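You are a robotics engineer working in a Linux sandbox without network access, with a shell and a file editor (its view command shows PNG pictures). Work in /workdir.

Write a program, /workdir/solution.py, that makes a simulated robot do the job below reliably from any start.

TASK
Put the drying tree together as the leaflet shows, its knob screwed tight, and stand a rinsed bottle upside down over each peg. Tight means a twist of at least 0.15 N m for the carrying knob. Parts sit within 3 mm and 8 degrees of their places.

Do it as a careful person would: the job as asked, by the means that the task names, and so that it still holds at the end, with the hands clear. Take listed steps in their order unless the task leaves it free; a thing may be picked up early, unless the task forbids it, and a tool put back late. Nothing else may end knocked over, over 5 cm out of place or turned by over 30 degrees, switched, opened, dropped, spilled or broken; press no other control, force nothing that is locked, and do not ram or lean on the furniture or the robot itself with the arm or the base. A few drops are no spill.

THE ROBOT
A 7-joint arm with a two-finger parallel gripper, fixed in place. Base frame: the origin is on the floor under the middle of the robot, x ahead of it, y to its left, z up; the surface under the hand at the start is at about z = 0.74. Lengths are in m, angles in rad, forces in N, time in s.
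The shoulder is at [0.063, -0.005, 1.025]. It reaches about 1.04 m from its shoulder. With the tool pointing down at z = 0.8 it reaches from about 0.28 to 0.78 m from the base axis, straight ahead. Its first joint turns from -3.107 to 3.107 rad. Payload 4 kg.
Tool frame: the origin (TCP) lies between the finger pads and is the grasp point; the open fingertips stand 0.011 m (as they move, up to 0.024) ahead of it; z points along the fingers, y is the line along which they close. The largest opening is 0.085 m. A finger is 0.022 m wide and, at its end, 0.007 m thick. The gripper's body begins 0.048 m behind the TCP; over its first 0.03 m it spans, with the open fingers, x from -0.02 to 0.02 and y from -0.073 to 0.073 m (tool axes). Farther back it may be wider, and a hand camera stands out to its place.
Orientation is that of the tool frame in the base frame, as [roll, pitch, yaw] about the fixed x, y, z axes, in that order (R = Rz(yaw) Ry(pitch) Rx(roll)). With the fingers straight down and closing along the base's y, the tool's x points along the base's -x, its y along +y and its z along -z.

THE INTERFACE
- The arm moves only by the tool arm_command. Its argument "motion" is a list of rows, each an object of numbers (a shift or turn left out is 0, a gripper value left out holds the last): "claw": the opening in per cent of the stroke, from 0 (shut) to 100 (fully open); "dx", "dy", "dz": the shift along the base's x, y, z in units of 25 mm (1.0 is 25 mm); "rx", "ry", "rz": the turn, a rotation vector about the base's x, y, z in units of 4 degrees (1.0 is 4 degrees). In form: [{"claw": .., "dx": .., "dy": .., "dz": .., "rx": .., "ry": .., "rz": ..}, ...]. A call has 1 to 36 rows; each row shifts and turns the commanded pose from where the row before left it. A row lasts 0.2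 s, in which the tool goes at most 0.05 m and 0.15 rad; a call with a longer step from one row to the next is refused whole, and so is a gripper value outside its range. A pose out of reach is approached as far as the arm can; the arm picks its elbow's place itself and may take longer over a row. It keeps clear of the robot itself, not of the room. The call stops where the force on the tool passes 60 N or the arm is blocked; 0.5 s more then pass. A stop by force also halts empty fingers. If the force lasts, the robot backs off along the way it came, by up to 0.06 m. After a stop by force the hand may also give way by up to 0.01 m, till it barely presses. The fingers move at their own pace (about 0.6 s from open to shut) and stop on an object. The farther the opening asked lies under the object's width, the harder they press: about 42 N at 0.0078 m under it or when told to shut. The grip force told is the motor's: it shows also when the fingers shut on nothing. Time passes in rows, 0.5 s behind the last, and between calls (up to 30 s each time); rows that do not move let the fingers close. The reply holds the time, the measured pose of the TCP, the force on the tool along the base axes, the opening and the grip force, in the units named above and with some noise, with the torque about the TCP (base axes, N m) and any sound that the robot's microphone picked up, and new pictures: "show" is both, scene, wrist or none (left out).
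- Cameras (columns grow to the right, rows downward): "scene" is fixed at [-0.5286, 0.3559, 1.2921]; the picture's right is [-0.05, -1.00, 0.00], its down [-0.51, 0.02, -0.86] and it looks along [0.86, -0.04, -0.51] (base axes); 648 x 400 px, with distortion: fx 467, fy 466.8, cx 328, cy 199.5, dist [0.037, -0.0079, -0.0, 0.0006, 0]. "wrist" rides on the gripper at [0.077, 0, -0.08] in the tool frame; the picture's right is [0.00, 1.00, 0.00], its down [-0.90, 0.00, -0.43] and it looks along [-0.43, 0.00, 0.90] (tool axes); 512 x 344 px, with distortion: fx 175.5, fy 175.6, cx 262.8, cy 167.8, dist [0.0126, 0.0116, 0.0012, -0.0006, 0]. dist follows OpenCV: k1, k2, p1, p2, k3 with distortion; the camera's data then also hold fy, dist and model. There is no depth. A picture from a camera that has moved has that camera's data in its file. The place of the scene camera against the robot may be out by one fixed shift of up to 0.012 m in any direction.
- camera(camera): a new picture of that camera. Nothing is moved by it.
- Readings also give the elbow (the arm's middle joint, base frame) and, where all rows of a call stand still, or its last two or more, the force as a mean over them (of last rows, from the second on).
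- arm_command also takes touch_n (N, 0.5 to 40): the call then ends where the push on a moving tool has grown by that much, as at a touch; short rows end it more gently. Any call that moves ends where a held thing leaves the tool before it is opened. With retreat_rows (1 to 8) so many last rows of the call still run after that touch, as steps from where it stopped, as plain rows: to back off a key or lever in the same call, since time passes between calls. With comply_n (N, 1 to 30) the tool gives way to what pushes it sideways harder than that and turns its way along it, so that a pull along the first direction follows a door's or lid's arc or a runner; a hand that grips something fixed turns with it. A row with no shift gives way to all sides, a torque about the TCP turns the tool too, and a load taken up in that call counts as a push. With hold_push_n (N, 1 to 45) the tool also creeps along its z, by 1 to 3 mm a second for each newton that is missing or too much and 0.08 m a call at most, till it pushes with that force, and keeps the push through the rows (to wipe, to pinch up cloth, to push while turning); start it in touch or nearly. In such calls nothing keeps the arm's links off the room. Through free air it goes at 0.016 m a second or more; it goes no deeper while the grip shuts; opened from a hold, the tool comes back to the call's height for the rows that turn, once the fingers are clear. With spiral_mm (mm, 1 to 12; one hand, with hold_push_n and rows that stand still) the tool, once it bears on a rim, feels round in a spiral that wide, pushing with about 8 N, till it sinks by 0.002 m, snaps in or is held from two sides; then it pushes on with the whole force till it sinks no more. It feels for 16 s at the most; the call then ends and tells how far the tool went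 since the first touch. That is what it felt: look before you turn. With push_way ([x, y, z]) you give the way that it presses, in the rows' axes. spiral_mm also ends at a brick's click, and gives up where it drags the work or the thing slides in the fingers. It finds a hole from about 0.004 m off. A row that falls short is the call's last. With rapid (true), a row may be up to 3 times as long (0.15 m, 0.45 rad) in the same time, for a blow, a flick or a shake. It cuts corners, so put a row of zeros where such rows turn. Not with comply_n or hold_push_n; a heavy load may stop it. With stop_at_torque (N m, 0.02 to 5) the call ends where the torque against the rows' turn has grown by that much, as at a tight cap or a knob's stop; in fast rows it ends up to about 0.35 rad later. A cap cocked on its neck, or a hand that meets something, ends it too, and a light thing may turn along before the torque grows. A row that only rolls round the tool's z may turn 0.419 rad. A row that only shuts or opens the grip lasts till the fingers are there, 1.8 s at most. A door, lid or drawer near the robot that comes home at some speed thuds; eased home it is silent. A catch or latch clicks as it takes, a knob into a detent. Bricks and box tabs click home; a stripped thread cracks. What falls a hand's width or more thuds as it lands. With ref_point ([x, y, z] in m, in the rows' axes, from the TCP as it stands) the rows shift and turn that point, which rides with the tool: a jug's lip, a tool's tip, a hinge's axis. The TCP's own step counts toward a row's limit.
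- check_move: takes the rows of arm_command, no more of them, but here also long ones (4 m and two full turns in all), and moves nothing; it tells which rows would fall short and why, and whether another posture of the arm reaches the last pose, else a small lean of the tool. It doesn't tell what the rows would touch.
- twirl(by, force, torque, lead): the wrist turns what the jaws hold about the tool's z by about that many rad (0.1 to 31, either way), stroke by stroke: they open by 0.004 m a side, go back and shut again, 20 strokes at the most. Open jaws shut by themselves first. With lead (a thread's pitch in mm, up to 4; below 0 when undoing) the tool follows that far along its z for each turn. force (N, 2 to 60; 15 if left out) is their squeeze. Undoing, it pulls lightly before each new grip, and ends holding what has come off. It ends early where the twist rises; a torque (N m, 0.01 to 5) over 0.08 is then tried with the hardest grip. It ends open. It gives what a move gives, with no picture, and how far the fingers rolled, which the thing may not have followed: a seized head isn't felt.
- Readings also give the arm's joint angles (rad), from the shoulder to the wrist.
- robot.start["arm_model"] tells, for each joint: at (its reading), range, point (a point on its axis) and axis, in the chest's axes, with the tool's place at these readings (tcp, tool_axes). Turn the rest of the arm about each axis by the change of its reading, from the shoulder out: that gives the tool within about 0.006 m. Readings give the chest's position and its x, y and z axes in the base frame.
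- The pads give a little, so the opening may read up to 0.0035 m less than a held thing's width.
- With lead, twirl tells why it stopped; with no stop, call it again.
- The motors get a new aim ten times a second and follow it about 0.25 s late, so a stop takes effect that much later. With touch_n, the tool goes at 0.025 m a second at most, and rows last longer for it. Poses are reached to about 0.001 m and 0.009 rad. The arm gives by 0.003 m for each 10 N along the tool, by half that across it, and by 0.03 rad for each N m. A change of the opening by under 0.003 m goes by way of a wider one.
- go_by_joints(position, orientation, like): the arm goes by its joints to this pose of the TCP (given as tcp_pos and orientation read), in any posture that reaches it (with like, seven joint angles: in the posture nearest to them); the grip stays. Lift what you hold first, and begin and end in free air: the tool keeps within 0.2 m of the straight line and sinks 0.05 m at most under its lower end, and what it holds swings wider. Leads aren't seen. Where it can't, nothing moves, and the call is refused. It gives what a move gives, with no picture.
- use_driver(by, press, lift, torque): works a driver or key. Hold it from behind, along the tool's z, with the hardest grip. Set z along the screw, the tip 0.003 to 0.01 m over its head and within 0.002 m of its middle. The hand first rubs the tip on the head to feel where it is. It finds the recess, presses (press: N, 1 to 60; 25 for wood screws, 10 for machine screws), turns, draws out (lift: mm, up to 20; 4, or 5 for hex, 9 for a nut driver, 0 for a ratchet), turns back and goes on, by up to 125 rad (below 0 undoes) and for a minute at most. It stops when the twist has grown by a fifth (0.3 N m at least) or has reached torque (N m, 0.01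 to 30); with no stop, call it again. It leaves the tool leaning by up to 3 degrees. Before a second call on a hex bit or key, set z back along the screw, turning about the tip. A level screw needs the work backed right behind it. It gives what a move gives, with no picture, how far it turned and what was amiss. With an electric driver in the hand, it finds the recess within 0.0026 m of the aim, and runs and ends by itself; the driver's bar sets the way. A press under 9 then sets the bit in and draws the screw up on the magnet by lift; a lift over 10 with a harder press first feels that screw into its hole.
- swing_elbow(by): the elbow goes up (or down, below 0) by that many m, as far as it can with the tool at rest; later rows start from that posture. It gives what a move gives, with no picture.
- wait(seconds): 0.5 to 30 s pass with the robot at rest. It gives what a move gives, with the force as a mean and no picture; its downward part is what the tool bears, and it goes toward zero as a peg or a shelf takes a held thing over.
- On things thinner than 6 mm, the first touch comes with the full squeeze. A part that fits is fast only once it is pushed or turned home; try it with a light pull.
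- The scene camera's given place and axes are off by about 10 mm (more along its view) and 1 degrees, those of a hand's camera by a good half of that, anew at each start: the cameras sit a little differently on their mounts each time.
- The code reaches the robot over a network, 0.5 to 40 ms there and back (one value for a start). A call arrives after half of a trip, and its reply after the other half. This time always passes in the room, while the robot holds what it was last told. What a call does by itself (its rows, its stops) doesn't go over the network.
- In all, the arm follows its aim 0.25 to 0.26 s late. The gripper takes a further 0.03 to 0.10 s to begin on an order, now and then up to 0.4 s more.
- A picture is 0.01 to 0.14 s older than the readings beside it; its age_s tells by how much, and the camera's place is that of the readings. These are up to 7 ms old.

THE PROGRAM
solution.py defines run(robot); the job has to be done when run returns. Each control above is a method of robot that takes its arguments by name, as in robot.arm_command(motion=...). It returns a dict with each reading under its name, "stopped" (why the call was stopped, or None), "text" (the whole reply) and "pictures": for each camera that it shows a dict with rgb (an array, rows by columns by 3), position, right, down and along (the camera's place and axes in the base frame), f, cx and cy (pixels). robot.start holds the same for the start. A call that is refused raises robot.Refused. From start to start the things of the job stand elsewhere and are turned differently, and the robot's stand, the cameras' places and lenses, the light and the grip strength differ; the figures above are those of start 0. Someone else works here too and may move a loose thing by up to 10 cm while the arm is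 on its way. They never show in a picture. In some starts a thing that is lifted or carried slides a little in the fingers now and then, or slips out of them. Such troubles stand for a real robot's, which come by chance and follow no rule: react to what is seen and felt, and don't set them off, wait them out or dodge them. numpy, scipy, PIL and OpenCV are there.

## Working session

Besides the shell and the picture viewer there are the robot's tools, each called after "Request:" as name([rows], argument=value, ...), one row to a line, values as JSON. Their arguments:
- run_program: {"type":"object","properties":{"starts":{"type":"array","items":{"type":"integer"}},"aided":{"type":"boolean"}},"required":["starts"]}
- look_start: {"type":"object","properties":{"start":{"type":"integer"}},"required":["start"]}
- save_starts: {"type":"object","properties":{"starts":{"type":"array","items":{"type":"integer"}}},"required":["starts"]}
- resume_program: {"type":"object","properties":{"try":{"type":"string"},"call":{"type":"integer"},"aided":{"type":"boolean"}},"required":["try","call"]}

Start 0 reads:
clock: 0.0
tcp_pos: [0.4087, 0.2688, 1.0905]
orientation: [-3.141, 0.0, -3.141]
wrist_force: [-0.2, 0.9, 0.5]
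wrist_torque: [0.01, 0.0, 0.03]
gripper_width: 0.0851
grasp_force: 0.0
joint angles: [0.545, 0.314, -0.159, 1.342, 0.049, 1.491, 2.442]
elbow: [0.1723, 0.0612, 1.4235]
chest position: [-0.0001, 0.0001, 1.0249]
chest axes: [[1.0, 0.0, 0.0], [0.0, 1.0, 0.0], [0.0, 0.0, 1.0]]
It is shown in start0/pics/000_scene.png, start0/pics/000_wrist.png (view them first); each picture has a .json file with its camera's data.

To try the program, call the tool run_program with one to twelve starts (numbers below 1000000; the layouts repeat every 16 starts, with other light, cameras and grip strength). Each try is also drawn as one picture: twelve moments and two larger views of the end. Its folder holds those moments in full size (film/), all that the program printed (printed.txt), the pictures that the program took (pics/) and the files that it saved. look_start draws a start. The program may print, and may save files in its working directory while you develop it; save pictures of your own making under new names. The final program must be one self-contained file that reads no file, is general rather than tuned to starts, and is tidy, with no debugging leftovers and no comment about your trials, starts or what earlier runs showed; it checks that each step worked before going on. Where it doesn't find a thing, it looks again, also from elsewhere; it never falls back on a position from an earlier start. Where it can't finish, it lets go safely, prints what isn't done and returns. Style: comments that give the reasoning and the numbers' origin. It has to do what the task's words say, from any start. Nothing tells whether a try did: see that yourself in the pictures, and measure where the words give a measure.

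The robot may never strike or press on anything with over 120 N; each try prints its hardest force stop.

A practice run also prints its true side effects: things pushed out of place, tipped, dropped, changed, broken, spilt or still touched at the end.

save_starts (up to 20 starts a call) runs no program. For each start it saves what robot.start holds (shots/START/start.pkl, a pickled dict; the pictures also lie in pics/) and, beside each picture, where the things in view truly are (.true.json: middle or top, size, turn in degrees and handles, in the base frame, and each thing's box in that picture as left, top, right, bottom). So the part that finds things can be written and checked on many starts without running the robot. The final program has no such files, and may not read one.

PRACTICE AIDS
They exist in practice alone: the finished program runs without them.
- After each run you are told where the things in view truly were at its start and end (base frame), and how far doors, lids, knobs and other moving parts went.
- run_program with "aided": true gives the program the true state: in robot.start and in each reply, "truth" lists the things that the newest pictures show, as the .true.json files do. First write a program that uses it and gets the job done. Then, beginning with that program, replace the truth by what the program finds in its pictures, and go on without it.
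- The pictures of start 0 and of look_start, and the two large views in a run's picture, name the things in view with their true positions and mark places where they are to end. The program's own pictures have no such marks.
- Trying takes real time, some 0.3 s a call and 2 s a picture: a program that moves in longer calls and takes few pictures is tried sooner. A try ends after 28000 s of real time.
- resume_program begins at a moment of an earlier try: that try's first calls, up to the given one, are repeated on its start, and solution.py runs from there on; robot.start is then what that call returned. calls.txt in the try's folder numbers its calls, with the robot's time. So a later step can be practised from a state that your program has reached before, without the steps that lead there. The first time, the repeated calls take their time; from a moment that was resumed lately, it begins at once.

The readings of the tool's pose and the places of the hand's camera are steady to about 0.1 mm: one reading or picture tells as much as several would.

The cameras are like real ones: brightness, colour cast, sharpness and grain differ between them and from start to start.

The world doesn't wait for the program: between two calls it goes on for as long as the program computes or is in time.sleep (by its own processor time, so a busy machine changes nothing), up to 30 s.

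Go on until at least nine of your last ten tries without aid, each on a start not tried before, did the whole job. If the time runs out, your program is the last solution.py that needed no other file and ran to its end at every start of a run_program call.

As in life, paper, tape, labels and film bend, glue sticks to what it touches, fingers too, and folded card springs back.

```bash
cd /workdir; ls -laR . | head -50; cat start0/pics/*.json
```

```text
.:
total 16
drwxr-xr-x  4 agent agent 4096 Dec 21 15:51 .
drwxr-xr-x 22 root  root  4096 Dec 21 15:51 ..
drwxr-xr-x  2 agent agent 4096 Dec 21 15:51 pics
drwxr-xr-x  3 agent agent 4096 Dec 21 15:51 start0

./pics:
total 8
drwxr-xr-x 2 agent agent 4096 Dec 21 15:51 .
drwxr-xr-x 4 agent agent 4096 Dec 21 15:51 ..

./start0:
total 12
drwxr-xr-x 3 agent agent 4096 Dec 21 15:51 .
drwxr-xr-x 4 agent agent 4096 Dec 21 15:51 ..
drwxr-xr-x 2 agent agent 4096 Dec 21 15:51 pics

./start0/pics:
total 616
drwxr-xr-x 2 agent agent   4096 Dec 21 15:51 .
drwxr-xr-x 3 agent agent   4096 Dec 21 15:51 ..
-rw-r--r-- 1 agent agent    274 Jan  1  1970 000_scene.json
-rw-r--r-- 1 agent agent 348194 Jan  1  1970 000_scene.png
-rw-r--r-- 1 agent agent    275 Jan  1  1970 000_wrist.json
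-rw-r--r-- 1 agent agent 260562 Jan  1  1970 000_wrist.png
{"position": [-0.5286, 0.3559, 1.2921], "right": [-0.0465, -0.9989, 0.0], "down": [-0.5135, 0.0239, -0.8578], "along": [0.8569, -0.0399, -0.514], "f": 467.0, "cx": 328.0, "cy": 199.5, "fy": 466.8, "dist": [0.037, -0.0079, -0.0, 0.0006, 0], "model": "radial", "age_s": 0.046}{"position": [0.3318, 0.2687, 1.1705], "right": [-0.0007, 1.0, -0.0007], "down": [0.9029, 0.0009, 0.4299], "along": [0.4299, -0.0004, -0.9029], "f": 175.5, "cx": 262.8, "cy": 167.8, "fy": 175.6, "dist": [0.0126, 0.0116, 0.0012, -0.0006, 0], "model": "radial", "age_s": 0.045}
```

View /workdir/start0/pics/000_scene.png

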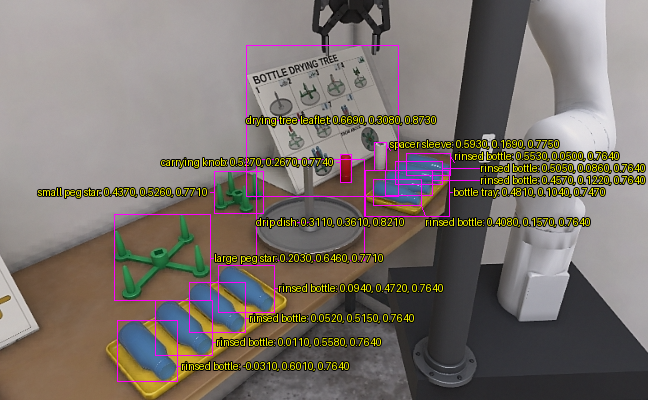

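View /workdir/start0/pics/000_wrist.png

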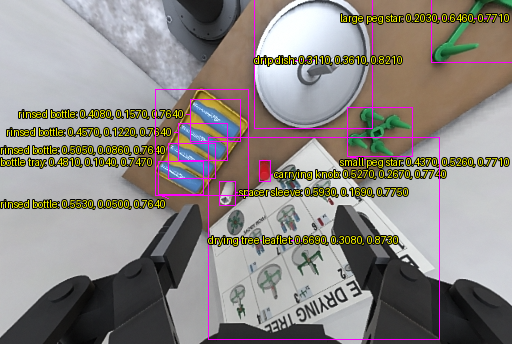

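Request:
save_starts(starts=[0,1,2,3,4,5,6,7,8,9,10,11,12,13,14,15])

```text
shots/0: start.pkl, pics/000_scene.true.json, pics/000_wrist.true.json
shots/1: start.pkl, pics/000_scene.true.json, pics/000_wrist.true.json
shots/2: start.pkl, pics/000_scene.true.json, pics/000_wrist.true.json
shots/3: start.pkl, pics/000_scene.true.json, pics/000_wrist.true.json
shots/4: start.pkl, pics/000_scene.true.json, pics/000_wrist.true.json
shots/5: start.pkl, pics/000_scene.true.json, pics/000_wrist.true.json
shots/6: start.pkl, pics/000_scene.true.json, pics/000_wrist.true.json
shots/7: start.pkl, pics/000_scene.true.json, pics/000_wrist.true.json
shots/8: start.pkl, pics/000_scene.true.json, pics/000_wrist.true.json
shots/9: start.pkl, pics/000_scene.true.json, pics/000_wrist.true.json
shots/10: start.pkl, pics/000_scene.true.json, pics/000_wrist.true.json
shots/11: start.pkl, pics/000_scene.true.json, pics/000_wrist.true.json
shots/12: start.pkl, pics/000_scene.true.json, pics/000_wrist.true.json
shots/13: start.pkl, pics/000_scene.true.json, pics/000_wrist.true.json
shots/14: start.pkl, pics/000_scene.true.json, pics/000_wrist.true.json
shots/15: start.pkl, pics/000_scene.true.json, pics/000_wrist.true.json
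```

```bash
cd /workdir; ls -R shots | head -30; cat shots/0/pics/*.true.json; nproc; free -g; python3 -c "import cv2,scipy,numpy,sys;print(cv2.__version__,scipy.__version__,numpy.__version__,sys.version)"; pip list 2>/dev/null
```

```text
shots:
0
1
10
11
12
13
14
15
2
3
4
5
6
7
8
9

shots/0:
pics
start.pkl

shots/0/pics:
000_scene.json
000_scene.png
000_scene.true.json
000_wrist.json
000_wrist.png
000_wrist.true.json

{"time_s": 0.0, "things": [{"name": "drip dish", "centre": [0.311, 0.361, 0.821], "size": [0.23, 0.23, 0.162], "yaw": -45.0, "tilt": 0, "foot_top_z": [0.74, 0.902], "box": [256, 159, 364, 260]}, {"name": "large peg star", "centre": [0.203, 0.646, 0.771], "size": [0.153, 0.153, 0.062], "yaw": -65.0, "tilt": 0, "foot_top_z": [0.74, 0.802], "box": [114, 214, 210, 300]}, {"name": "spacer sleeve", "centre": [0.593, 0.169, 0.775], "size": [0.028, 0.028, 0.07], "yaw": 123.0, "tilt": 0, "foot_top_z": [0.74, 0.81], "box": [374, 142, 386, 170]}, {"name": "small peg star", "centre": [0.437, 0.526, 0.771], "size": [0.119, 0.119, 0.062], "yaw": -61.0, "tilt": 0, "foot_top_z": [0.74, 0.802], "box": [214, 171, 263, 213]}, {"name": "rinsed bottle", "centre": [-0.031, 0.601, 0.764], "size": [0.04, 0.04, 0.11], "yaw": -46.0, "tilt": 90, "foot_top_z": [0.743, 0.784], "box": [117, 320, 177, 381]}, {"name": "rinsed bottle", "centre": [0.011, 0.558, 0.764], "size": [0.04, 0.04, 0.11], "yaw": -46.0, "tilt": 90, "foot_top_z": [0.743, 0.784], "box": [155, 300, 212, 355]}, {"name": "rinsed bottle", "centre": [0.052, 0.515, 0.764], "size": [0.04, 0.04, 0.11], "yaw": -46.0, "tilt": 90, "foot_top_z": [0.743, 0.784], "box": [189, 282, 245, 332]}, {"name": "rinsed bottle", "centre": [0.094, 0.472, 0.764], "size": [0.04, 0.04, 0.11], "yaw": -46.0, "tilt": 90, "foot_top_z": [0.743, 0.784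], "box": [218, 265, 274, 312]}, {"name": "rinsed bottle", "centre": [0.408, 0.157, 0.764], "size": [0.04, 0.04, 0.11], "yaw": -36.0, "tilt": 90, "foot_top_z": [0.743, 0.784], "box": [373, 179, 421, 205]}, {"name": "rinsed bottle", "centre": [0.457, 0.122, 0.764], "size": [0.04, 0.04, 0.11], "yaw": -36.0, "tilt": 90, "foot_top_z": [0.743, 0.784], "box": [385, 170, 432, 195]}, {"name": "rinsed bottle", "centre": [0.505, 0.086, 0.764], "size": [0.04, 0.04, 0.11], "yaw": -36.0, "tilt": 90, "foot_top_z": [0.743, 0.784], "box": [395, 161, 442, 184]}, {"name": "rinsed bottle", "centre": [0.553, 0.05, 0.764], "size": [0.04, 0.04, 0.11], "yaw": -36.0, "tilt": 90, "foot_top_z": [0.743, 0.784], "box": [406, 153, 450, 175]}, {"name": "carrying knob", "centre": [0.527, 0.267, 0.774], "size": [0.026, 0.026, 0.069], "yaw": -148.0, "tilt": 0, "foot_top_z": [0.74, 0.809], "box": [340, 154, 351, 182]}, {"name": "drying tree leaflet", "centre": [0.669, 0.308, 0.873], "size": [0.42, 0.193, 0.265], "yaw": -45.0, "tilt": 0, "foot_top_z": [0.74, 1.005], "box": [246, 45, 398, 196]}, {"name": "bottle tray", "centre": [0.481, 0.104, 0.747], "size": [0.256, 0.132, 0.014], "yaw": -36.0, "tilt": 0, "foot_top_z": [0.74, 0.754], "box": [365, 170, 449, 216]}]}{"time_s": 0.0, "things": [{"name": "drip dish", "centre": [0.311, 0.361, 0.821], "size": [0.23, 0.23, 0.162], "yaw": -45.0, "tilt": 0, "foot_top_z": [0.74, 0.902], "box": [254, -8, 372, 128]}, {"name": "large peg star", "centre": [0.203, 0.646, 0.771], "size": [0.153, 0.153, 0.062], "yaw": -65.0, "tilt": 0, "foot_top_z": [0.74, 0.802], "box": [431, -30, 556, 62]}, {"name": "spacer sleeve", "centre": [0.593, 0.169, 0.775], "size": [0.028, 0.028, 0.07], "yaw": 123.0, "tilt": 0, "foot_top_z": [0.74, 0.81], "box": [219, 181, 235, 205]}, {"name": "small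 peg star", "centre": [0.437, 0.526, 0.771], "size": [0.119, 0.119, 0.062], "yaw": -61.0, "tilt": 0, "foot_top_z": [0.74, 0.802], "box": [347, 107, 412, 156]}, {"name": "rinsed bottle", "centre": [-0.031, 0.601, 0.764], "size": [0.04, 0.04, 0.11], "yaw": -46.0, "tilt": 90, "foot_top_z": [0.743, 0.784]}, {"name": "rinsed bottle", "centre": [0.011, 0.558, 0.764], "size": [0.04, 0.04, 0.11], "yaw": -46.0, "tilt": 90, "foot_top_z": [0.743, 0.784]}, {"name": "rinsed bottle", "centre": [0.052, 0.515, 0.764], "size": [0.04, 0.04, 0.11], "yaw": -46.0, "tilt": 90, "foot_top_z": [0.743, 0.784]}, {"name": "rinsed bottle", "centre": [0.094, 0.472, 0.764], "size": [0.04, 0.04, 0.11], "yaw": -46.0, "tilt": 90, "foot_top_z": [0.743, 0.784]}, {"name": "rinsed bottle", "centre": [0.408, 0.157, 0.764], "size": [0.04, 0.04, 0.11], "yaw": -36.0, "tilt": 90, "foot_top_z": [0.743, 0.784], "box": [190, 99, 240, 141]}, {"name": "rinsed bottle", "centre": [0.457, 0.122, 0.764], "size": [0.04, 0.04, 0.11], "yaw": -36.0, "tilt": 90, "foot_top_z": [0.743, 0.784], "box": [178, 123, 227, 160]}, {"name": "rinsed bottle", "centre": [0.505, 0.086, 0.764], "size": [0.04, 0.04, 0.11], "yaw": -36.0, "tilt": 90, "foot_top_z": [0.743, 0.784], "box": [168, 143, 215, 178]}, {"name": "rinsed bottle", "centre": [0.553, 0.05, 0.764], "size": [0.04, 0.04, 0.11], "yaw": -36.0, "tilt": 90, "foot_top_z": [0.743, 0.784], "box": [158, 161, 203, 194]}, {"name": "carrying knob", "centre": [0.527, 0.267, 0.774], "size": [0.026, 0.026, 0.069], "yaw": -148.0, "tilt": 0, "foot_top_z": [0.74, 0.809], "box": [259, 160, 270, 181]}, {"name": "drying tree leaflet", "centre": [0.669, 0.308, 0.873], "size": [0.42, 0.193, 0.265], "yaw": -45.0, "tilt": 0, "foot_top_z": [0.74, 1.005], "box": [208, 137, 439, 339]}, {"name": "bottle tray",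 "centre": [0.481, 0.104, 0.747], "size": [0.256, 0.132, 0.014], "yaw": -36.0, "tilt": 0, "foot_top_z": [0.74, 0.754], "box": [155, 89, 248, 195]}]}2
               total        used        free      shared  buff/cache   available
Mem:               3           0           3           0           0           3
Swap:              0           0           0
4.12.0 1.16.1 2.3.5 3.13.15 (main, Aug  5 2026, 12:25:43) [GCC 15.3.0]
```

```bash
cd /workdir; mkdir -p v; python3 -c "
import pickle,pprint
d=pickle.load(open('shots/0/start.pkl','rb'))
for k,v in d.items():
    if k=='pictures':
        for c,p in v.items(): print(c,{a:(b if a!='rgb' else b.shape) for a,b in p.items()})
    else: print(k,':',v)
"
python3 -c "
from PIL import Image
for n,c in (('a','scene'),('b','wrist')):
  for g in range(2):
    ims=[Image.open(f'shots/{i}/pics/000_{c}.png') for i in range(g*8,g*8+8)]
    w,h=ims[0].size
    M=Image.new('RGB',(w*3,h*3))
    for i,im in enumerate(ims): M.paste(im,((i%3)*w,(i//3)*h))
    M.save(f'v/{n}{g}.png')
im=Image.open('shots/0/pics/000_scene.png').crop((230,30,410,200)).resize((1080,1020),Image.BICUBIC); im.save('v/leaf.png')
"
```

```text
stopped : None
text : clock: 0.0
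tcp_pos: [0.4087, 0.2688, 1.0905]
orientation: [-3.141, 0.0, -3.141]
wrist_force: [-0.2, 0.9, 0.5]
wrist_torque: [0.01, 0.0, 0.03]
gripper_width: 0.0851
grasp_force: 0.0
joint angles: [0.545, 0.314, -0.159, 1.342, 0.049, 1.491, 2.442]
elbow: [0.1723, 0.0612, 1.4235]
chest position: [-0.0001, 0.0001, 1.0249]
chest axes: [[1.0, 0.0, 0.0], [0.0, 1.0, 0.0], [0.0, 0.0, 1.0]]
clock : 0.0
tcp_pos : [0.4087, 0.2688, 1.0905]
orientation : [-3.141, 0.0, -3.141]
wrist_force : [-0.2, 0.9, 0.5]
wrist_torque : [0.01, 0.0, 0.03]
gripper_width : 0.0851
grasp_force : 0.0
joint angles : [0.545, 0.314, -0.159, 1.342, 0.049, 1.491, 2.442]
elbow : [0.1723, 0.0612, 1.4235]
chest position : [-0.0001, 0.0001, 1.0249]
chest axes : [[1.0, 0.0, 0.0], [0.0, 1.0, 0.0], [0.0, 0.0, 1.0]]
scene {'position': array([-0.5286,  0.3559,  1.2921]), 'right': array([-0.0465, -0.9989,  0.    ]), 'down': array([-0.5135,  0.0239, -0.8578]), 'along': array([ 0.8569, -0.0399, -0.514 ]), 'f': 467.0, 'cx': 328.0, 'cy': 199.5, 'fy': 466.8, 'dist': array([ 0.037 , -0.0079, -0.    ,  0.0006,  0.    ]), 'model': 'radial', 'age_s': 0.046, 'rgb': (400, 648, 3)}
wrist {'position': array([0.3318, 0.2687, 1.1705]), 'right': array([-7.e-04,  1.e+00, -7.e-04]), 'down': array([9.029e-01, 9.000e-04, 4.299e-01]), 'along': array([ 4.299e-01, -4.000e-04, -9.029e-01]), 'f': 175.5, 'cx': 262.8, 'cy': 167.8, 'fy': 175.6, 'dist': array([ 0.0126,  0.0116,  0.0012, -0.0006,  0.    ]), 'model': 'radial', 'age_s': 0.045, 'rgb': (344, 512, 3)}
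arm_model : {'at': [0.54384, 0.31416, -0.15882, 1.34146, 0.04904, 1.48981, 2.44259], 'range': [[-3.05433, 3.05433], [-2.19911, 2.19911], [-3.05433, 3.05433], [0.03491, 2.53073], [-3.05433, 3.05433], [-2.04204, 2.04204], [-3.05433, 3.05433]], 'point': [[0.06, 0.0, -0.1284], [0.0628, -0.0046, 0.0], [0.1217, 0.0236, 0.2001], [0.1733, 0.0621, 0.4005], [0.3282, 0.2007, 0.3839], [0.409, 0.2688, 0.3753], [0.4088, 0.2689, 0.2079]], 'axis': [[0.0, 0.0, 1.0], [-0.5174, 0.8557, 0.0], [-0.2645, -0.1599, -0.951], [-0.6396, 0.7671, 0.0489], [-0.763, -0.6413, 0.0809], [-0.6434, 0.7655, 0.0], [0.0, 0.0, 1.0]], 'slides': [False, False, False, False, False, False, False], 'tcp': [0.4088, 0.2689, 0.0658], 'tool_axes': [[-1.0, 0.0001, 0.0], [0.0001, 1.0, 0.0], [0.0, 0.0, -1.0]]}
```

View /workdir/v/a0.png

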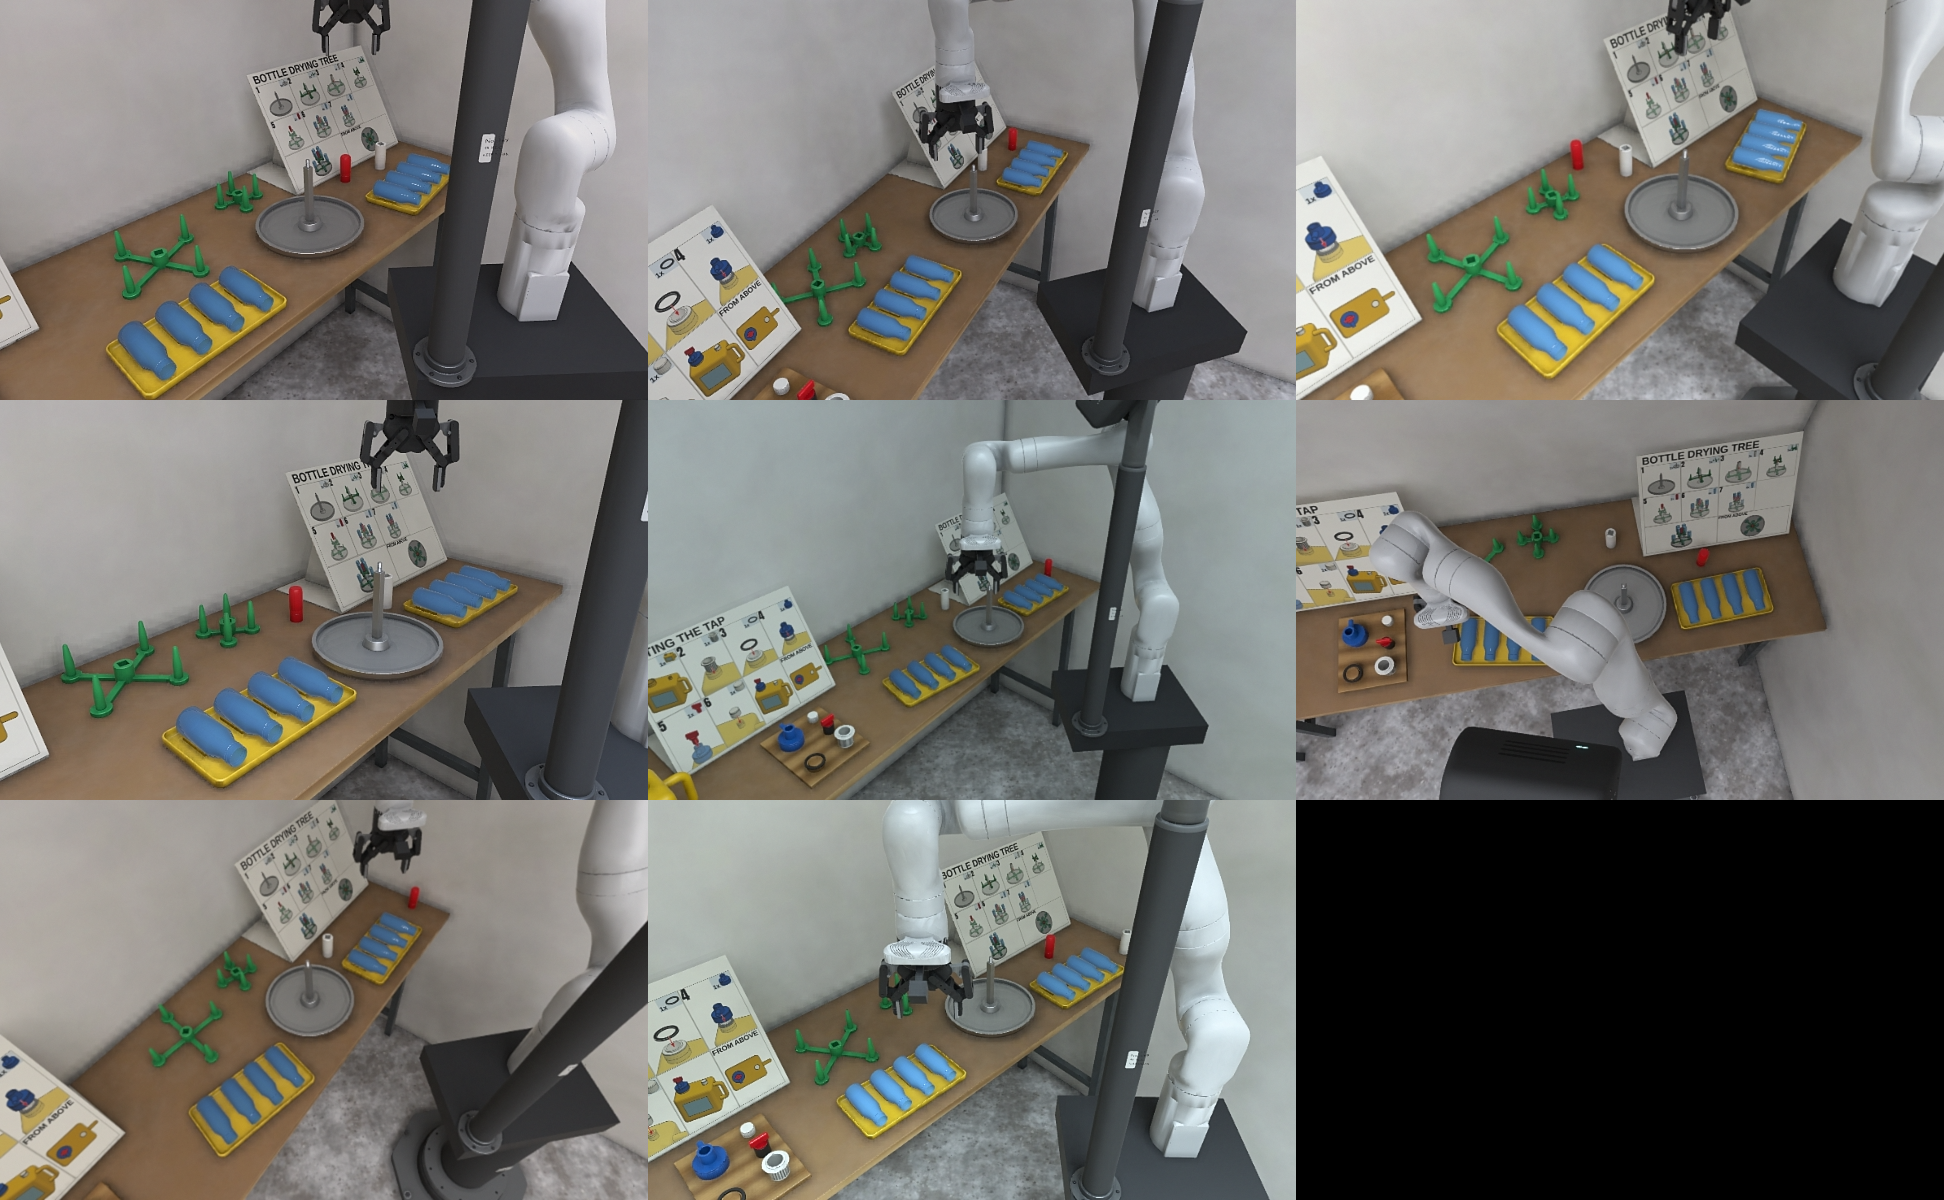

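View /workdir/v/b0.png

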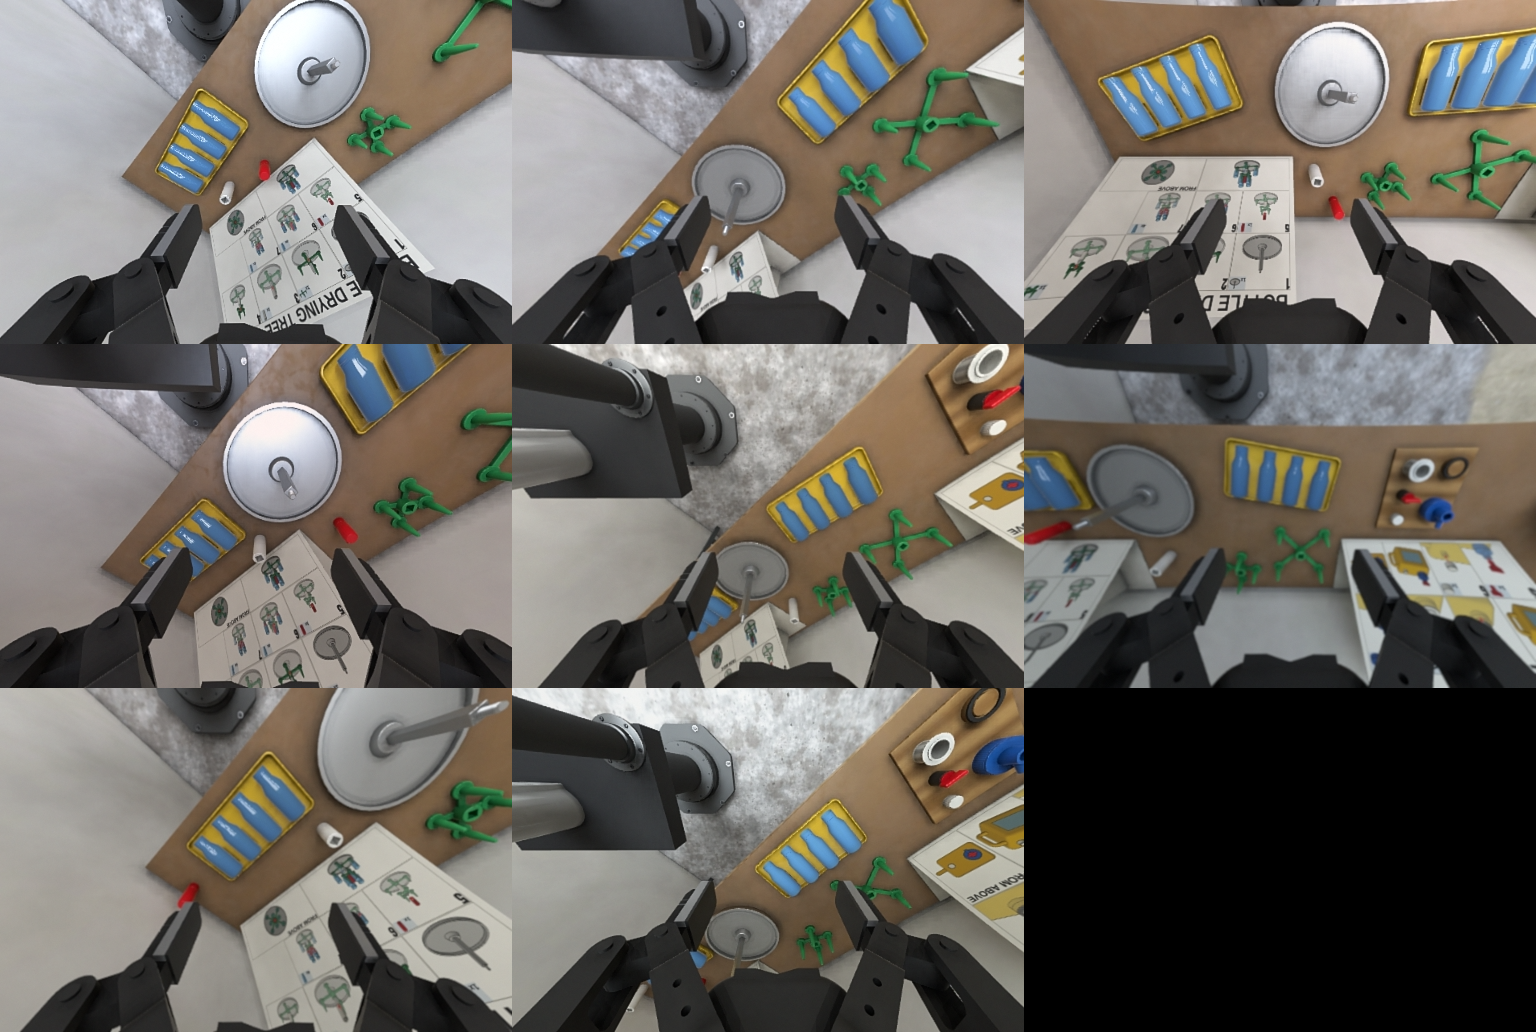

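View /workdir/v/leaf.png

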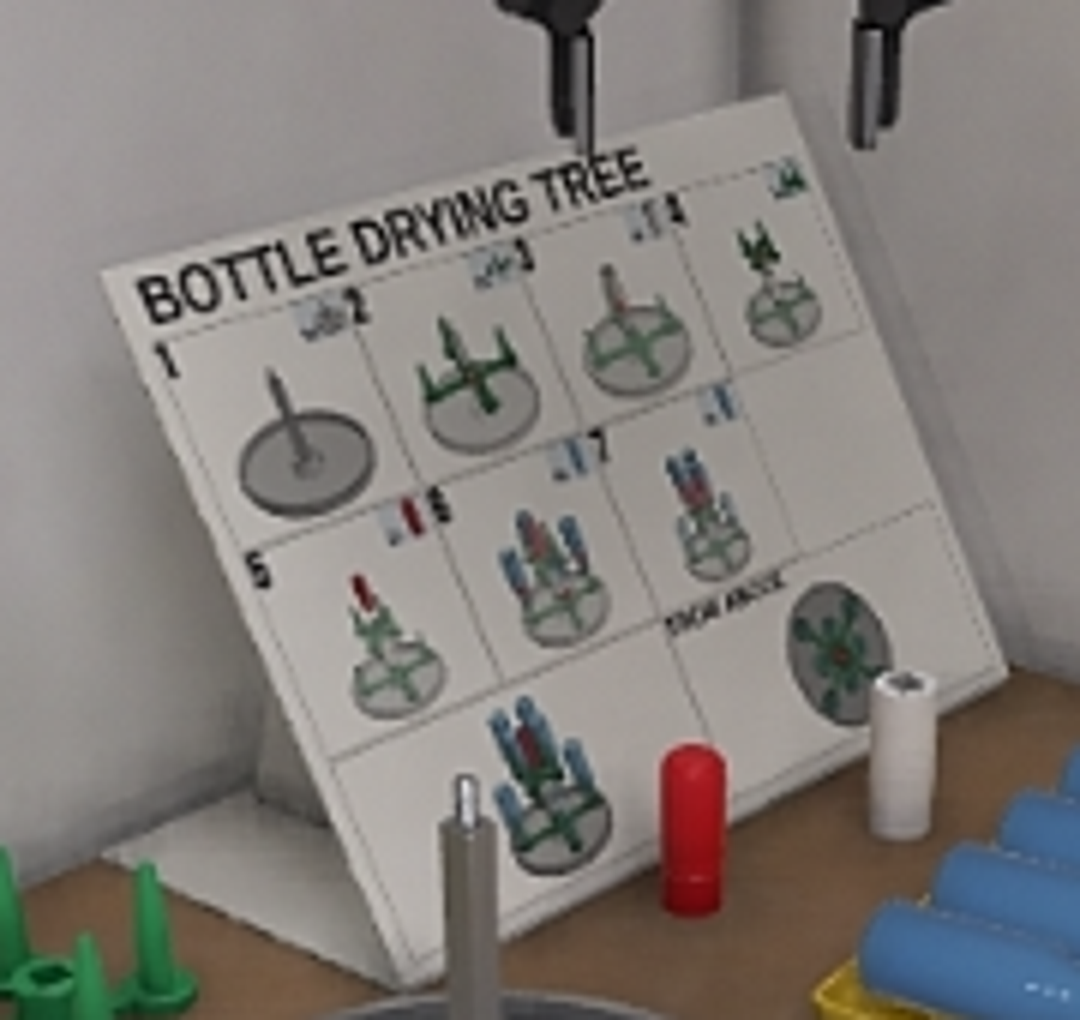

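```bash
cd /workdir; python3 -c "
import json,pickle,math
for s in range(16):
    d=pickle.load(open(f'shots/{s}/start.pkl','rb'))
    T={}
    for c in ('scene','wrist'):
        for t in json.load(open(f'shots/{s}/pics/000_{c}.true.json'))['things']:
            T[(t['name'],tuple(t['centre']))]=t
    w=d['pictures']['wrist']
    print('---',s,d['tcp_pos'],d['orientation'],d['joint angles'],d['chest position'],'f',w['f'],w['rgb'].shape, d['pictures']['scene']['position'],d['pictures']['scene']['f'])
    for k,t in sorted(T.items()):
        if t['name']=='rinsed bottle' and s>0: continue
        c=t['centre']
        print('   ',t['name'],c,t['size'],t['yaw'],'r=%.3f az=%.0f'%(math.hypot(c[0],c[1]),math.degrees(math.atan2(c[1],c[0]))))
" | cut -c1-220 | head -120
```

```text
--- 0 [0.4087, 0.2688, 1.0905] [-3.141, 0.0, -3.141] [0.545, 0.314, -0.159, 1.342, 0.049, 1.491, 2.442] [-0.0001, 0.0001, 1.0249] f 175.5 (344, 512, 3) [-0.5286  0.3559  1.2921] 467.0
    bottle tray [0.481, 0.104, 0.747] [0.256, 0.132, 0.014] -36.0 r=0.492 az=12
    carrying knob [0.527, 0.267, 0.774] [0.026, 0.026, 0.069] -148.0 r=0.591 az=27
    drip dish [0.311, 0.361, 0.821] [0.23, 0.23, 0.162] -45.0 r=0.476 az=49
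    drying tree leaflet [0.669, 0.308, 0.873] [0.42, 0.193, 0.265] -45.0 r=0.736 az=25
    large peg star [0.203, 0.646, 0.771] [0.153, 0.153, 0.062] -65.0 r=0.677 az=73
    rinsed bottle [-0.031, 0.601, 0.764] [0.04, 0.04, 0.11] -46.0 r=0.602 az=93
    rinsed bottle [0.011, 0.558, 0.764] [0.04, 0.04, 0.11] -46.0 r=0.558 az=89
    rinsed bottle [0.052, 0.515, 0.764] [0.04, 0.04, 0.11] -46.0 r=0.518 az=84
    rinsed bottle [0.094, 0.472, 0.764] [0.04, 0.04, 0.11] -46.0 r=0.481 az=79
    rinsed bottle [0.408, 0.157, 0.764] [0.04, 0.04, 0.11] -36.0 r=0.437 az=21
    rinsed bottle [0.457, 0.122, 0.764] [0.04, 0.04, 0.11] -36.0 r=0.473 az=15
    rinsed bottle [0.505, 0.086, 0.764] [0.04, 0.04, 0.11] -36.0 r=0.512 az=10
    rinsed bottle [0.553, 0.05, 0.764] [0.04, 0.04, 0.11] -36.0 r=0.555 az=5
    small peg star [0.437, 0.526, 0.771] [0.119, 0.119, 0.062] -61.0 r=0.684 az=50
    spacer sleeve [0.593, 0.169, 0.775] [0.028, 0.028, 0.07] 123.0 r=0.617 az=16
--- 1 [0.281, 0.3639, 1.0446] [3.141, 0.0, -3.141] [1.012, 0.29, -0.014, 1.518, 0.003, 1.333, 2.115] [0.0001, 0.0002, 1.0247] f 175.5 (344, 512, 3) [-0.6267  0.6213  1.5838] 531.5
    bottle tray [0.193, 0.503, 0.747] [0.256, 0.132, 0.014] -44.0 r=0.539 az=69
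    carrying knob [0.756, 0.052, 0.774] [0.026, 0.026, 0.069] 53.0 r=0.758 az=4
    drip dish [0.443, 0.279, 0.821] [0.23, 0.23, 0.162] -51.0 r=0.524 az=32
    large peg star [0.283, 0.683, 0.771] [0.153, 0.153, 0.062] -132.0 r=0.739 az=67
    small peg star [0.429, 0.576, 0.771] [0.119, 0.119, 0.062] -131.0 r=0.718 az=53
    spacer sleeve [0.67, 0.18, 0.775] [0.028, 0.028, 0.07] 142.0 r=0.694 az=15
--- 2 [0.4601, -0.0075, 1.0653] [3.142, 0.002, -3.141] [2.201, -0.773, 1.384, 1.574, 0.764, 1.698, 2.374] [0.0003, -0.0001, 1.0248] f 175.5 (344, 512, 3) [-0.0696  0.6833  1.4434] 491.1
    bottle tray [0.404, -0.243, 0.747] [0.256, 0.132, 0.014] -72.0 r=0.471 az=-31
    carrying knob [0.678, 0.12, 0.774] [0.026, 0.026, 0.069] 165.0 r=0.689 az=10
    drip dish [0.402, 0.081, 0.821] [0.23, 0.23, 0.162] 174.0 r=0.410 az=11
    drying tree leaflet [0.641, -0.205, 0.873] [0.42, 0.193, 0.265] -90.0 r=0.673 az=-18
    large peg star [0.577, 0.461, 0.771] [0.153, 0.153, 0.062] 156.0 r=0.739 az=39
    small peg star [0.619, 0.241, 0.771] [0.119, 0.119, 0.062] 162.0 r=0.664 az=21
    spacer sleeve [0.581, 0.059, 0.775] [0.028, 0.028, 0.07] -7.0 r=0.584 az=6
--- 3 [0.2971, 0.3012, 1.0311] [-3.142, 0.0, -3.142] [0.817, 0.204, -0.103, 1.679, 0.023, 1.258, 2.218] [-0.0001, -0.0001, 1.0249] f 175.5 (344, 512, 3) [-0.5093  0.4812  1.2095] 526.3
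    bottle tray [0.104, 0.525, 0.747] [0.256, 0.132, 0.014] -46.0 r=0.535 az=79
    bottle tray [0.495, 0.127, 0.747] [0.256, 0.132, 0.014] -47.0 r=0.511 az=14
    carrying knob [0.425, 0.48, 0.774] [0.026, 0.026, 0.069] -155.0 r=0.641 az=48
    drip dish [0.302, 0.338, 0.821] [0.23, 0.23, 0.162] -44.0 r=0.453 az=48
    drying tree leaflet [0.659, 0.308, 0.873] [0.42, 0.193, 0.265] -45.0 r=0.727 az=25
    large peg star [0.225, 0.753, 0.771] [0.153, 0.153, 0.062] 129.0 r=0.786 az=73
    small peg star [0.377, 0.608, 0.771] [0.119, 0.119, 0.062] -82.0 r=0.715 az=58
    spacer sleeve [0.475, 0.295, 0.775] [0.028, 0.028, 0.07] -66.0 r=0.559 az=32
--- 4 [0.0833, 0.4521, 1.0695] [3.14, 0.002, -3.142] [1.466, 0.344, -0.075, 1.363, 0.028, 1.435, 1.6] [0.0, -0.0001, 1.0246] f 175.5 (344, 512, 3) [-1.0412  0.5826  1.71  ] 531.5
    bottle tray [0.166, 0.564, 0.747] [0.256, 0.132, 0.014] -55.0 r=0.588 az=74
    carrying knob [0.744, 0.1, 0.774] [0.026, 0.026, 0.069] -139.0 r=0.751 az=8
    drip dish [0.4, 0.373, 0.821] [0.23, 0.23, 0.162] -45.0 r=0.547 az=43
    large peg star [0.289, 0.784, 0.771] [0.153, 0.153, 0.062] -26.0 r=0.836 az=70
    small peg star [0.485, 0.629, 0.771] [0.119, 0.119, 0.062] -2.0 r=0.794 az=52
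    spacer sleeve [0.54, 0.507, 0.775] [0.028, 0.028, 0.07] 125.0 r=0.741 az=43
--- 5 [0.3434, 0.3297, 1.0741] [-3.141, 0.0, 3.142] [0.834, 0.298, -0.033, 1.41, 0.01, 1.431, 2.274] [-0.0001, -0.0001, 1.0247] f 175.5 (344, 512, 3) [-0.0506  0.0629  2.1036] 531.5
    bottle tray [0.37, 0.312, 0.747] [0.256, 0.132, 0.014] -100.0 r=0.484 az=40
    carrying knob [0.505, -0.25, 0.774] [0.026, 0.026, 0.069] -80.0 r=0.563 az=-26
    drip dish [0.416, -0.015, 0.821] [0.23, 0.23, 0.162] -92.0 r=0.416 az=-2
    large peg star [0.586, 0.366, 0.771] [0.153, 0.153, 0.062] -93.0 r=0.691 az=32
    small peg star [0.652, 0.191, 0.771] [0.119, 0.119, 0.062] 86.0 r=0.679 az=16
    spacer sleeve [0.605, -0.012, 0.775] [0.028, 0.028, 0.07] -25.0 r=0.605 az=-1
    strainer cup [0.345, 0.605, 0.771] [0.047, 0.044, 0.041] -90.0 r=0.696 az=60
    tap spigot [0.41, 0.605, 0.774] [0.036, 0.025, 0.042] -90.0 r=0.731 az=56
--- 6 [0.4757, 0.2626, 1.0279] [-3.141, 0.0, 3.142] [0.387, 0.473, -0.283, 1.319, 0.131, 1.367, 2.473] [0.0, 0.0001, 1.025] f 175.5 (344, 512, 3) [-0.2475  0.5201  1.5826] 389.8
    bottle tray [0.495, 0.228, 0.747] [0.256, 0.132, 0.014] -44.0 r=0.545 az=25
    carrying knob [0.656, 0.088, 0.774] [0.026, 0.026, 0.069] -161.0 r=0.662 az=8
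    drip dish [0.346, 0.467, 0.821] [0.23, 0.23, 0.162] -45.0 r=0.581 az=53
    drying tree leaflet [0.704, 0.414, 0.873] [0.42, 0.193, 0.265] -45.0 r=0.817 az=30
    large peg star [0.294, 0.777, 0.771] [0.153, 0.153, 0.062] -96.0 r=0.831 az=69
    small peg star [0.468, 0.651, 0.771] [0.119, 0.119, 0.062] -64.0 r=0.802 az=54
    spacer sleeve [0.504, 0.39, 0.775] [0.028, 0.028, 0.07] 72.0 r=0.637 az=38
--- 7 [0.0622, 0.4635, 1.0536] [3.141, 0.0, 3.142] [1.607, 0.374, 0.066, 1.368, -0.024, 1.401, 1.6] [0.0, -0.0001, 1.0248] f 175.5 (344, 512, 3) [-0.6254  0.3682  1.6199] 531.5
    bottle tray [0.172, 0.546, 0.747] [0.256, 0.132, 0.014] -46.0 r=0.572 az=73
    carrying knob [0.7, 0.189, 0.774] [0.026, 0.026, 0.069] -1.0 r=0.725 az=15
    drip dish [0.453, 0.361, 0.821] [0.23, 0.23, 0.162] -45.0 r=0.579 az=39
    large peg star [0.283, 0.715, 0.771] [0.153, 0.153, 0.062] -144.0 r=0.769 az=68
    small peg star [0.477, 0.59, 0.771] [0.119, 0.119, 0.062] 22.0 r=0.759 az=51
    spacer sleeve [0.726, -0.032, 0.775] [0.028, 0.028, 0.07] -101.0 r=0.727 az=-3
    strainer cup [-0.042, 0.742, 0.771] [0.047, 0.044, 0.041] -45.0 r=0.743 az=93
    tap spigot [0.004, 0.788, 0.774] [0.036, 0.025, 0.042] -45.0 r=0.788 az=90
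--- 8 [0.3253, 0.2993, 1.0051] [-3.141, 0.0, 3.141] [0.749, 0.264, -0.12, 1.689, 0.033, 1.19, 2.264] [0.0001, 0.0, 1.0249] f 175.5 (344, 512, 3) [-0.6794  0.6273  1.6556] 531.5
    bottle tray [0.099, 0.565, 0.747] [0.256, 0.132, 0.014] -49.0 r=0.574 az=80
    bottle tray [0.472, 0.171, 0.747] [0.256, 0.132, 0.014] -45.0 r=0.502 az=20
    carrying knob [0.4, 0.526, 0.774] [0.026, 0.026, 0.069] 133.0 r=0.661 az=53
    drip dish [0.317, 0.395, 0.821] [0.23, 0.23, 0.162] -44.0 r=0.506 az=51
    drying tree leaflet [0.703, 0.342, 0.873] [0.42, 0.193, 0.265] -44.0 r=0.782 az=26
    large peg star [0.189, 0.76, 0.771] [0.153, 0.153, 0.062] -44.0 r=0.783 az=76
    small peg star [0.335, 0.661, 0.771] [0.119, 0.119, 0.062] -19.0 r=0.741 az=63
    spacer sleeve [0.489, 0.332, 0.775] [0.028, 0.028, 0.07] 81.0 r=0.591 az=34
--- 9 [0.4705, 0.0973, 1.0114] [3.141, 0.002, 3.142] [-0.41, 0.461, -0.955, 1.588, 0.386, 1.293, 2.539] [0.0001, -0.0, 1.0247] f 175.5 (344, 512, 3) [-0.2368  0.2604  1.5799] 508.2
    bottle tray [0.557, 0.036, 0.747] [0.256, 0.132, 0.014] -38.0 r=0.558 az=4
    carrying knob [0.541, 0.217, 0.774] [0.026, 0.026, 0.069] -52.0 r=0.583 az=22
    drip dish [0.372, 0.28, 0.821] [0.23, 0.23, 0.162] -44.0 r=0.466 az=37
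    drying tree leaflet [0.739, 0.237, 0.873] [0.42, 0.193, 0.265] -45.0 r=0.776 az=18
    large peg star [0.274, 0.641, 0.771] [0.153, 0.153, 0.062] -147.0 r=0.697 az=67
    small peg star [0.447, 0.516, 0.771] [0.119, 0.119, 0.062] -122.0 r=0.683 az=49
    spacer sleeve [0.53, 0.438, 0.775] [0.028, 0.028, 0.07] -129.0 r=0.688 az=40
--- 10 [0.2509, 0.3853, 1.0818] [3.142, 0.0, 3.141] [1.052, 0.286, -0.077, 1.405, 0.021, 1.45, 2.014] [-0.0002, -0.0001, 1.0249] f 175.5 (344, 512, 3) [-0.3467  0.319   1.5908] 474.2
    bottle tray [0.041, 0.567, 0.747] [0.256, 0.132, 0.014] -56.0 r=0.568 az=86
    carrying knob [0.443, 0.484, 0.774] [0.026, 0.026, 0.069] -91.0 r=0.656 az=48
    drip dish [0.315, 0.343, 0.821] [0.23, 0.23, 0.162] -44.0 r=0.466 az=47
    large peg star [0.172, 0.751, 0.771] [0.153, 0.153, 0.062] 124.0 r=0.770 az=77
    small peg star [0.309, 0.628, 0.771] [0.119, 0.119, 0.062] -53.0 r=0.700 az=64
    spacer sleeve [0.59, -0.035, 0.775] [0.028, 0.028, 0.07] -145.0 r=0.591 az=-3
--- 11 [0.2714, 0.3711, 0.9975] [3.141, 0.0, -3.142] [1.033, 0.328, -0.023, 1.621, 0.009, 1.192, 2.084] [0.0, -0.0001, 1.0249] f 175.5 (344, 512, 3) [0.1361 0.1976 1.7879] 522.4
    bottle tray [0.197, 0.578, 0.747] [0.256, 0.132, 0.014] -36.0 r=0.611 az=71
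    carrying knob [0.708, 0.162, 0.774] [0.026, 0.026, 0.069] 43.0 r=0.726 az=13
    drip dish [0.431, 0.361, 0.821] [0.23, 0.23, 0.162] -44.0 r=0.562 az=40
    large peg star [0.326, 0.759, 0.771] [0.153, 0.153, 0.062] 163.0 r=0.826 az=67
    small peg star [0.502, 0.604, 0.771] [0.119, 0.119, 0.062] -127.0 r=0.785 az=50
    spacer sleeve [0.584, 0.443, 0.775] [0.028, 0.028, 0.07] 26.0 r=0.733 az=37
--- 12 [0.1677, 0.4282, 1.0347] [-3.142, 0.0, -3.142] [1.337, 0.332, 0.023, 1.492, -0.007, 1.318, 1.827] [0.0002, -0.0, 1.0249] f 175.5 (344, 512, 3) [ 0.3816 -0.2528  1.6592] 427.4
    bottle tray [0.15, 0.454, 0.747] [0.256, 0.132, 0.014] -54.0 r=0.478 az=72
    carrying knob [0.356, 0.11, 0.774] [0.026, 0.026, 0.069] 151.0 r=0.373 az=17
    drip dish [0.382, 0.29, 0.821] [0.23, 0.23, 0.162] -45.0 r=0.480 az=37
    large peg star [0.257, 0.674, 0.771] [0.153, 0.153, 0.062] -51.0 r=0.721 az=69
    small peg star [0.406, 0.576, 0.771] [0.119, 0.119, 0.062] 126.0 r=0.705 az=55
    spacer sleeve [0.594, 0.15, 0.775] [0.028, 0.028, 0.07] 141.0 r=0.613 az=14
--- 13 [0.4245, 0.1769, 1.0316] [3.141, 0.0, 3.142] [-0.037, 0.318, -0.654, 1.599, 0.199, 1.295, 2.494] [0.0002, 0.0, 1.025] f 175.5 (344, 512, 3) [0.0256 0.4796 1.5671] 405.6
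    bottle tray [0.348, 0.293, 0.747] [0.256, 0.132, 0.014] -90.0 r=0.455 az=40
    carrying knob [0.488, -0.36, 0.774] [0.026, 0.026, 0.069] 62.0 r=0.606 az=-36
    drip dish [0.398, -0.033, 0.821] [0.23, 0.23, 0.162] -90.0 r=0.399 az=-5
    large peg star [0.583, 0.294, 0.771] [0.153, 0.153, 0.062] -46.0 r=0.653 az=27
    small peg star [0.611, 0.038, 0.771] [0.119, 0.119, 0.062] 13.0 r=0.612 az=4
    spacer sleeve [0.504, -0.185, 0.775] [0.028, 0.028, 0.07] -172.0 r=0.537 az=-20
--- 14 [0.2333, 0.3965, 1.0205] [3.142, 0.0, -3.141] [1.161, 0.319, 0.007, 1.555, -0.002, 1.267, 1.988] [0.0001, 0.0001, 1.0246] f 175.5 (344, 512, 3) [-0.503   0.5094  1.2699] 495.1
    bottle tray [0.073, 0.65, 0.747] [0.256, 0.132, 0.014] -52.0 r=0.654 az=84
```

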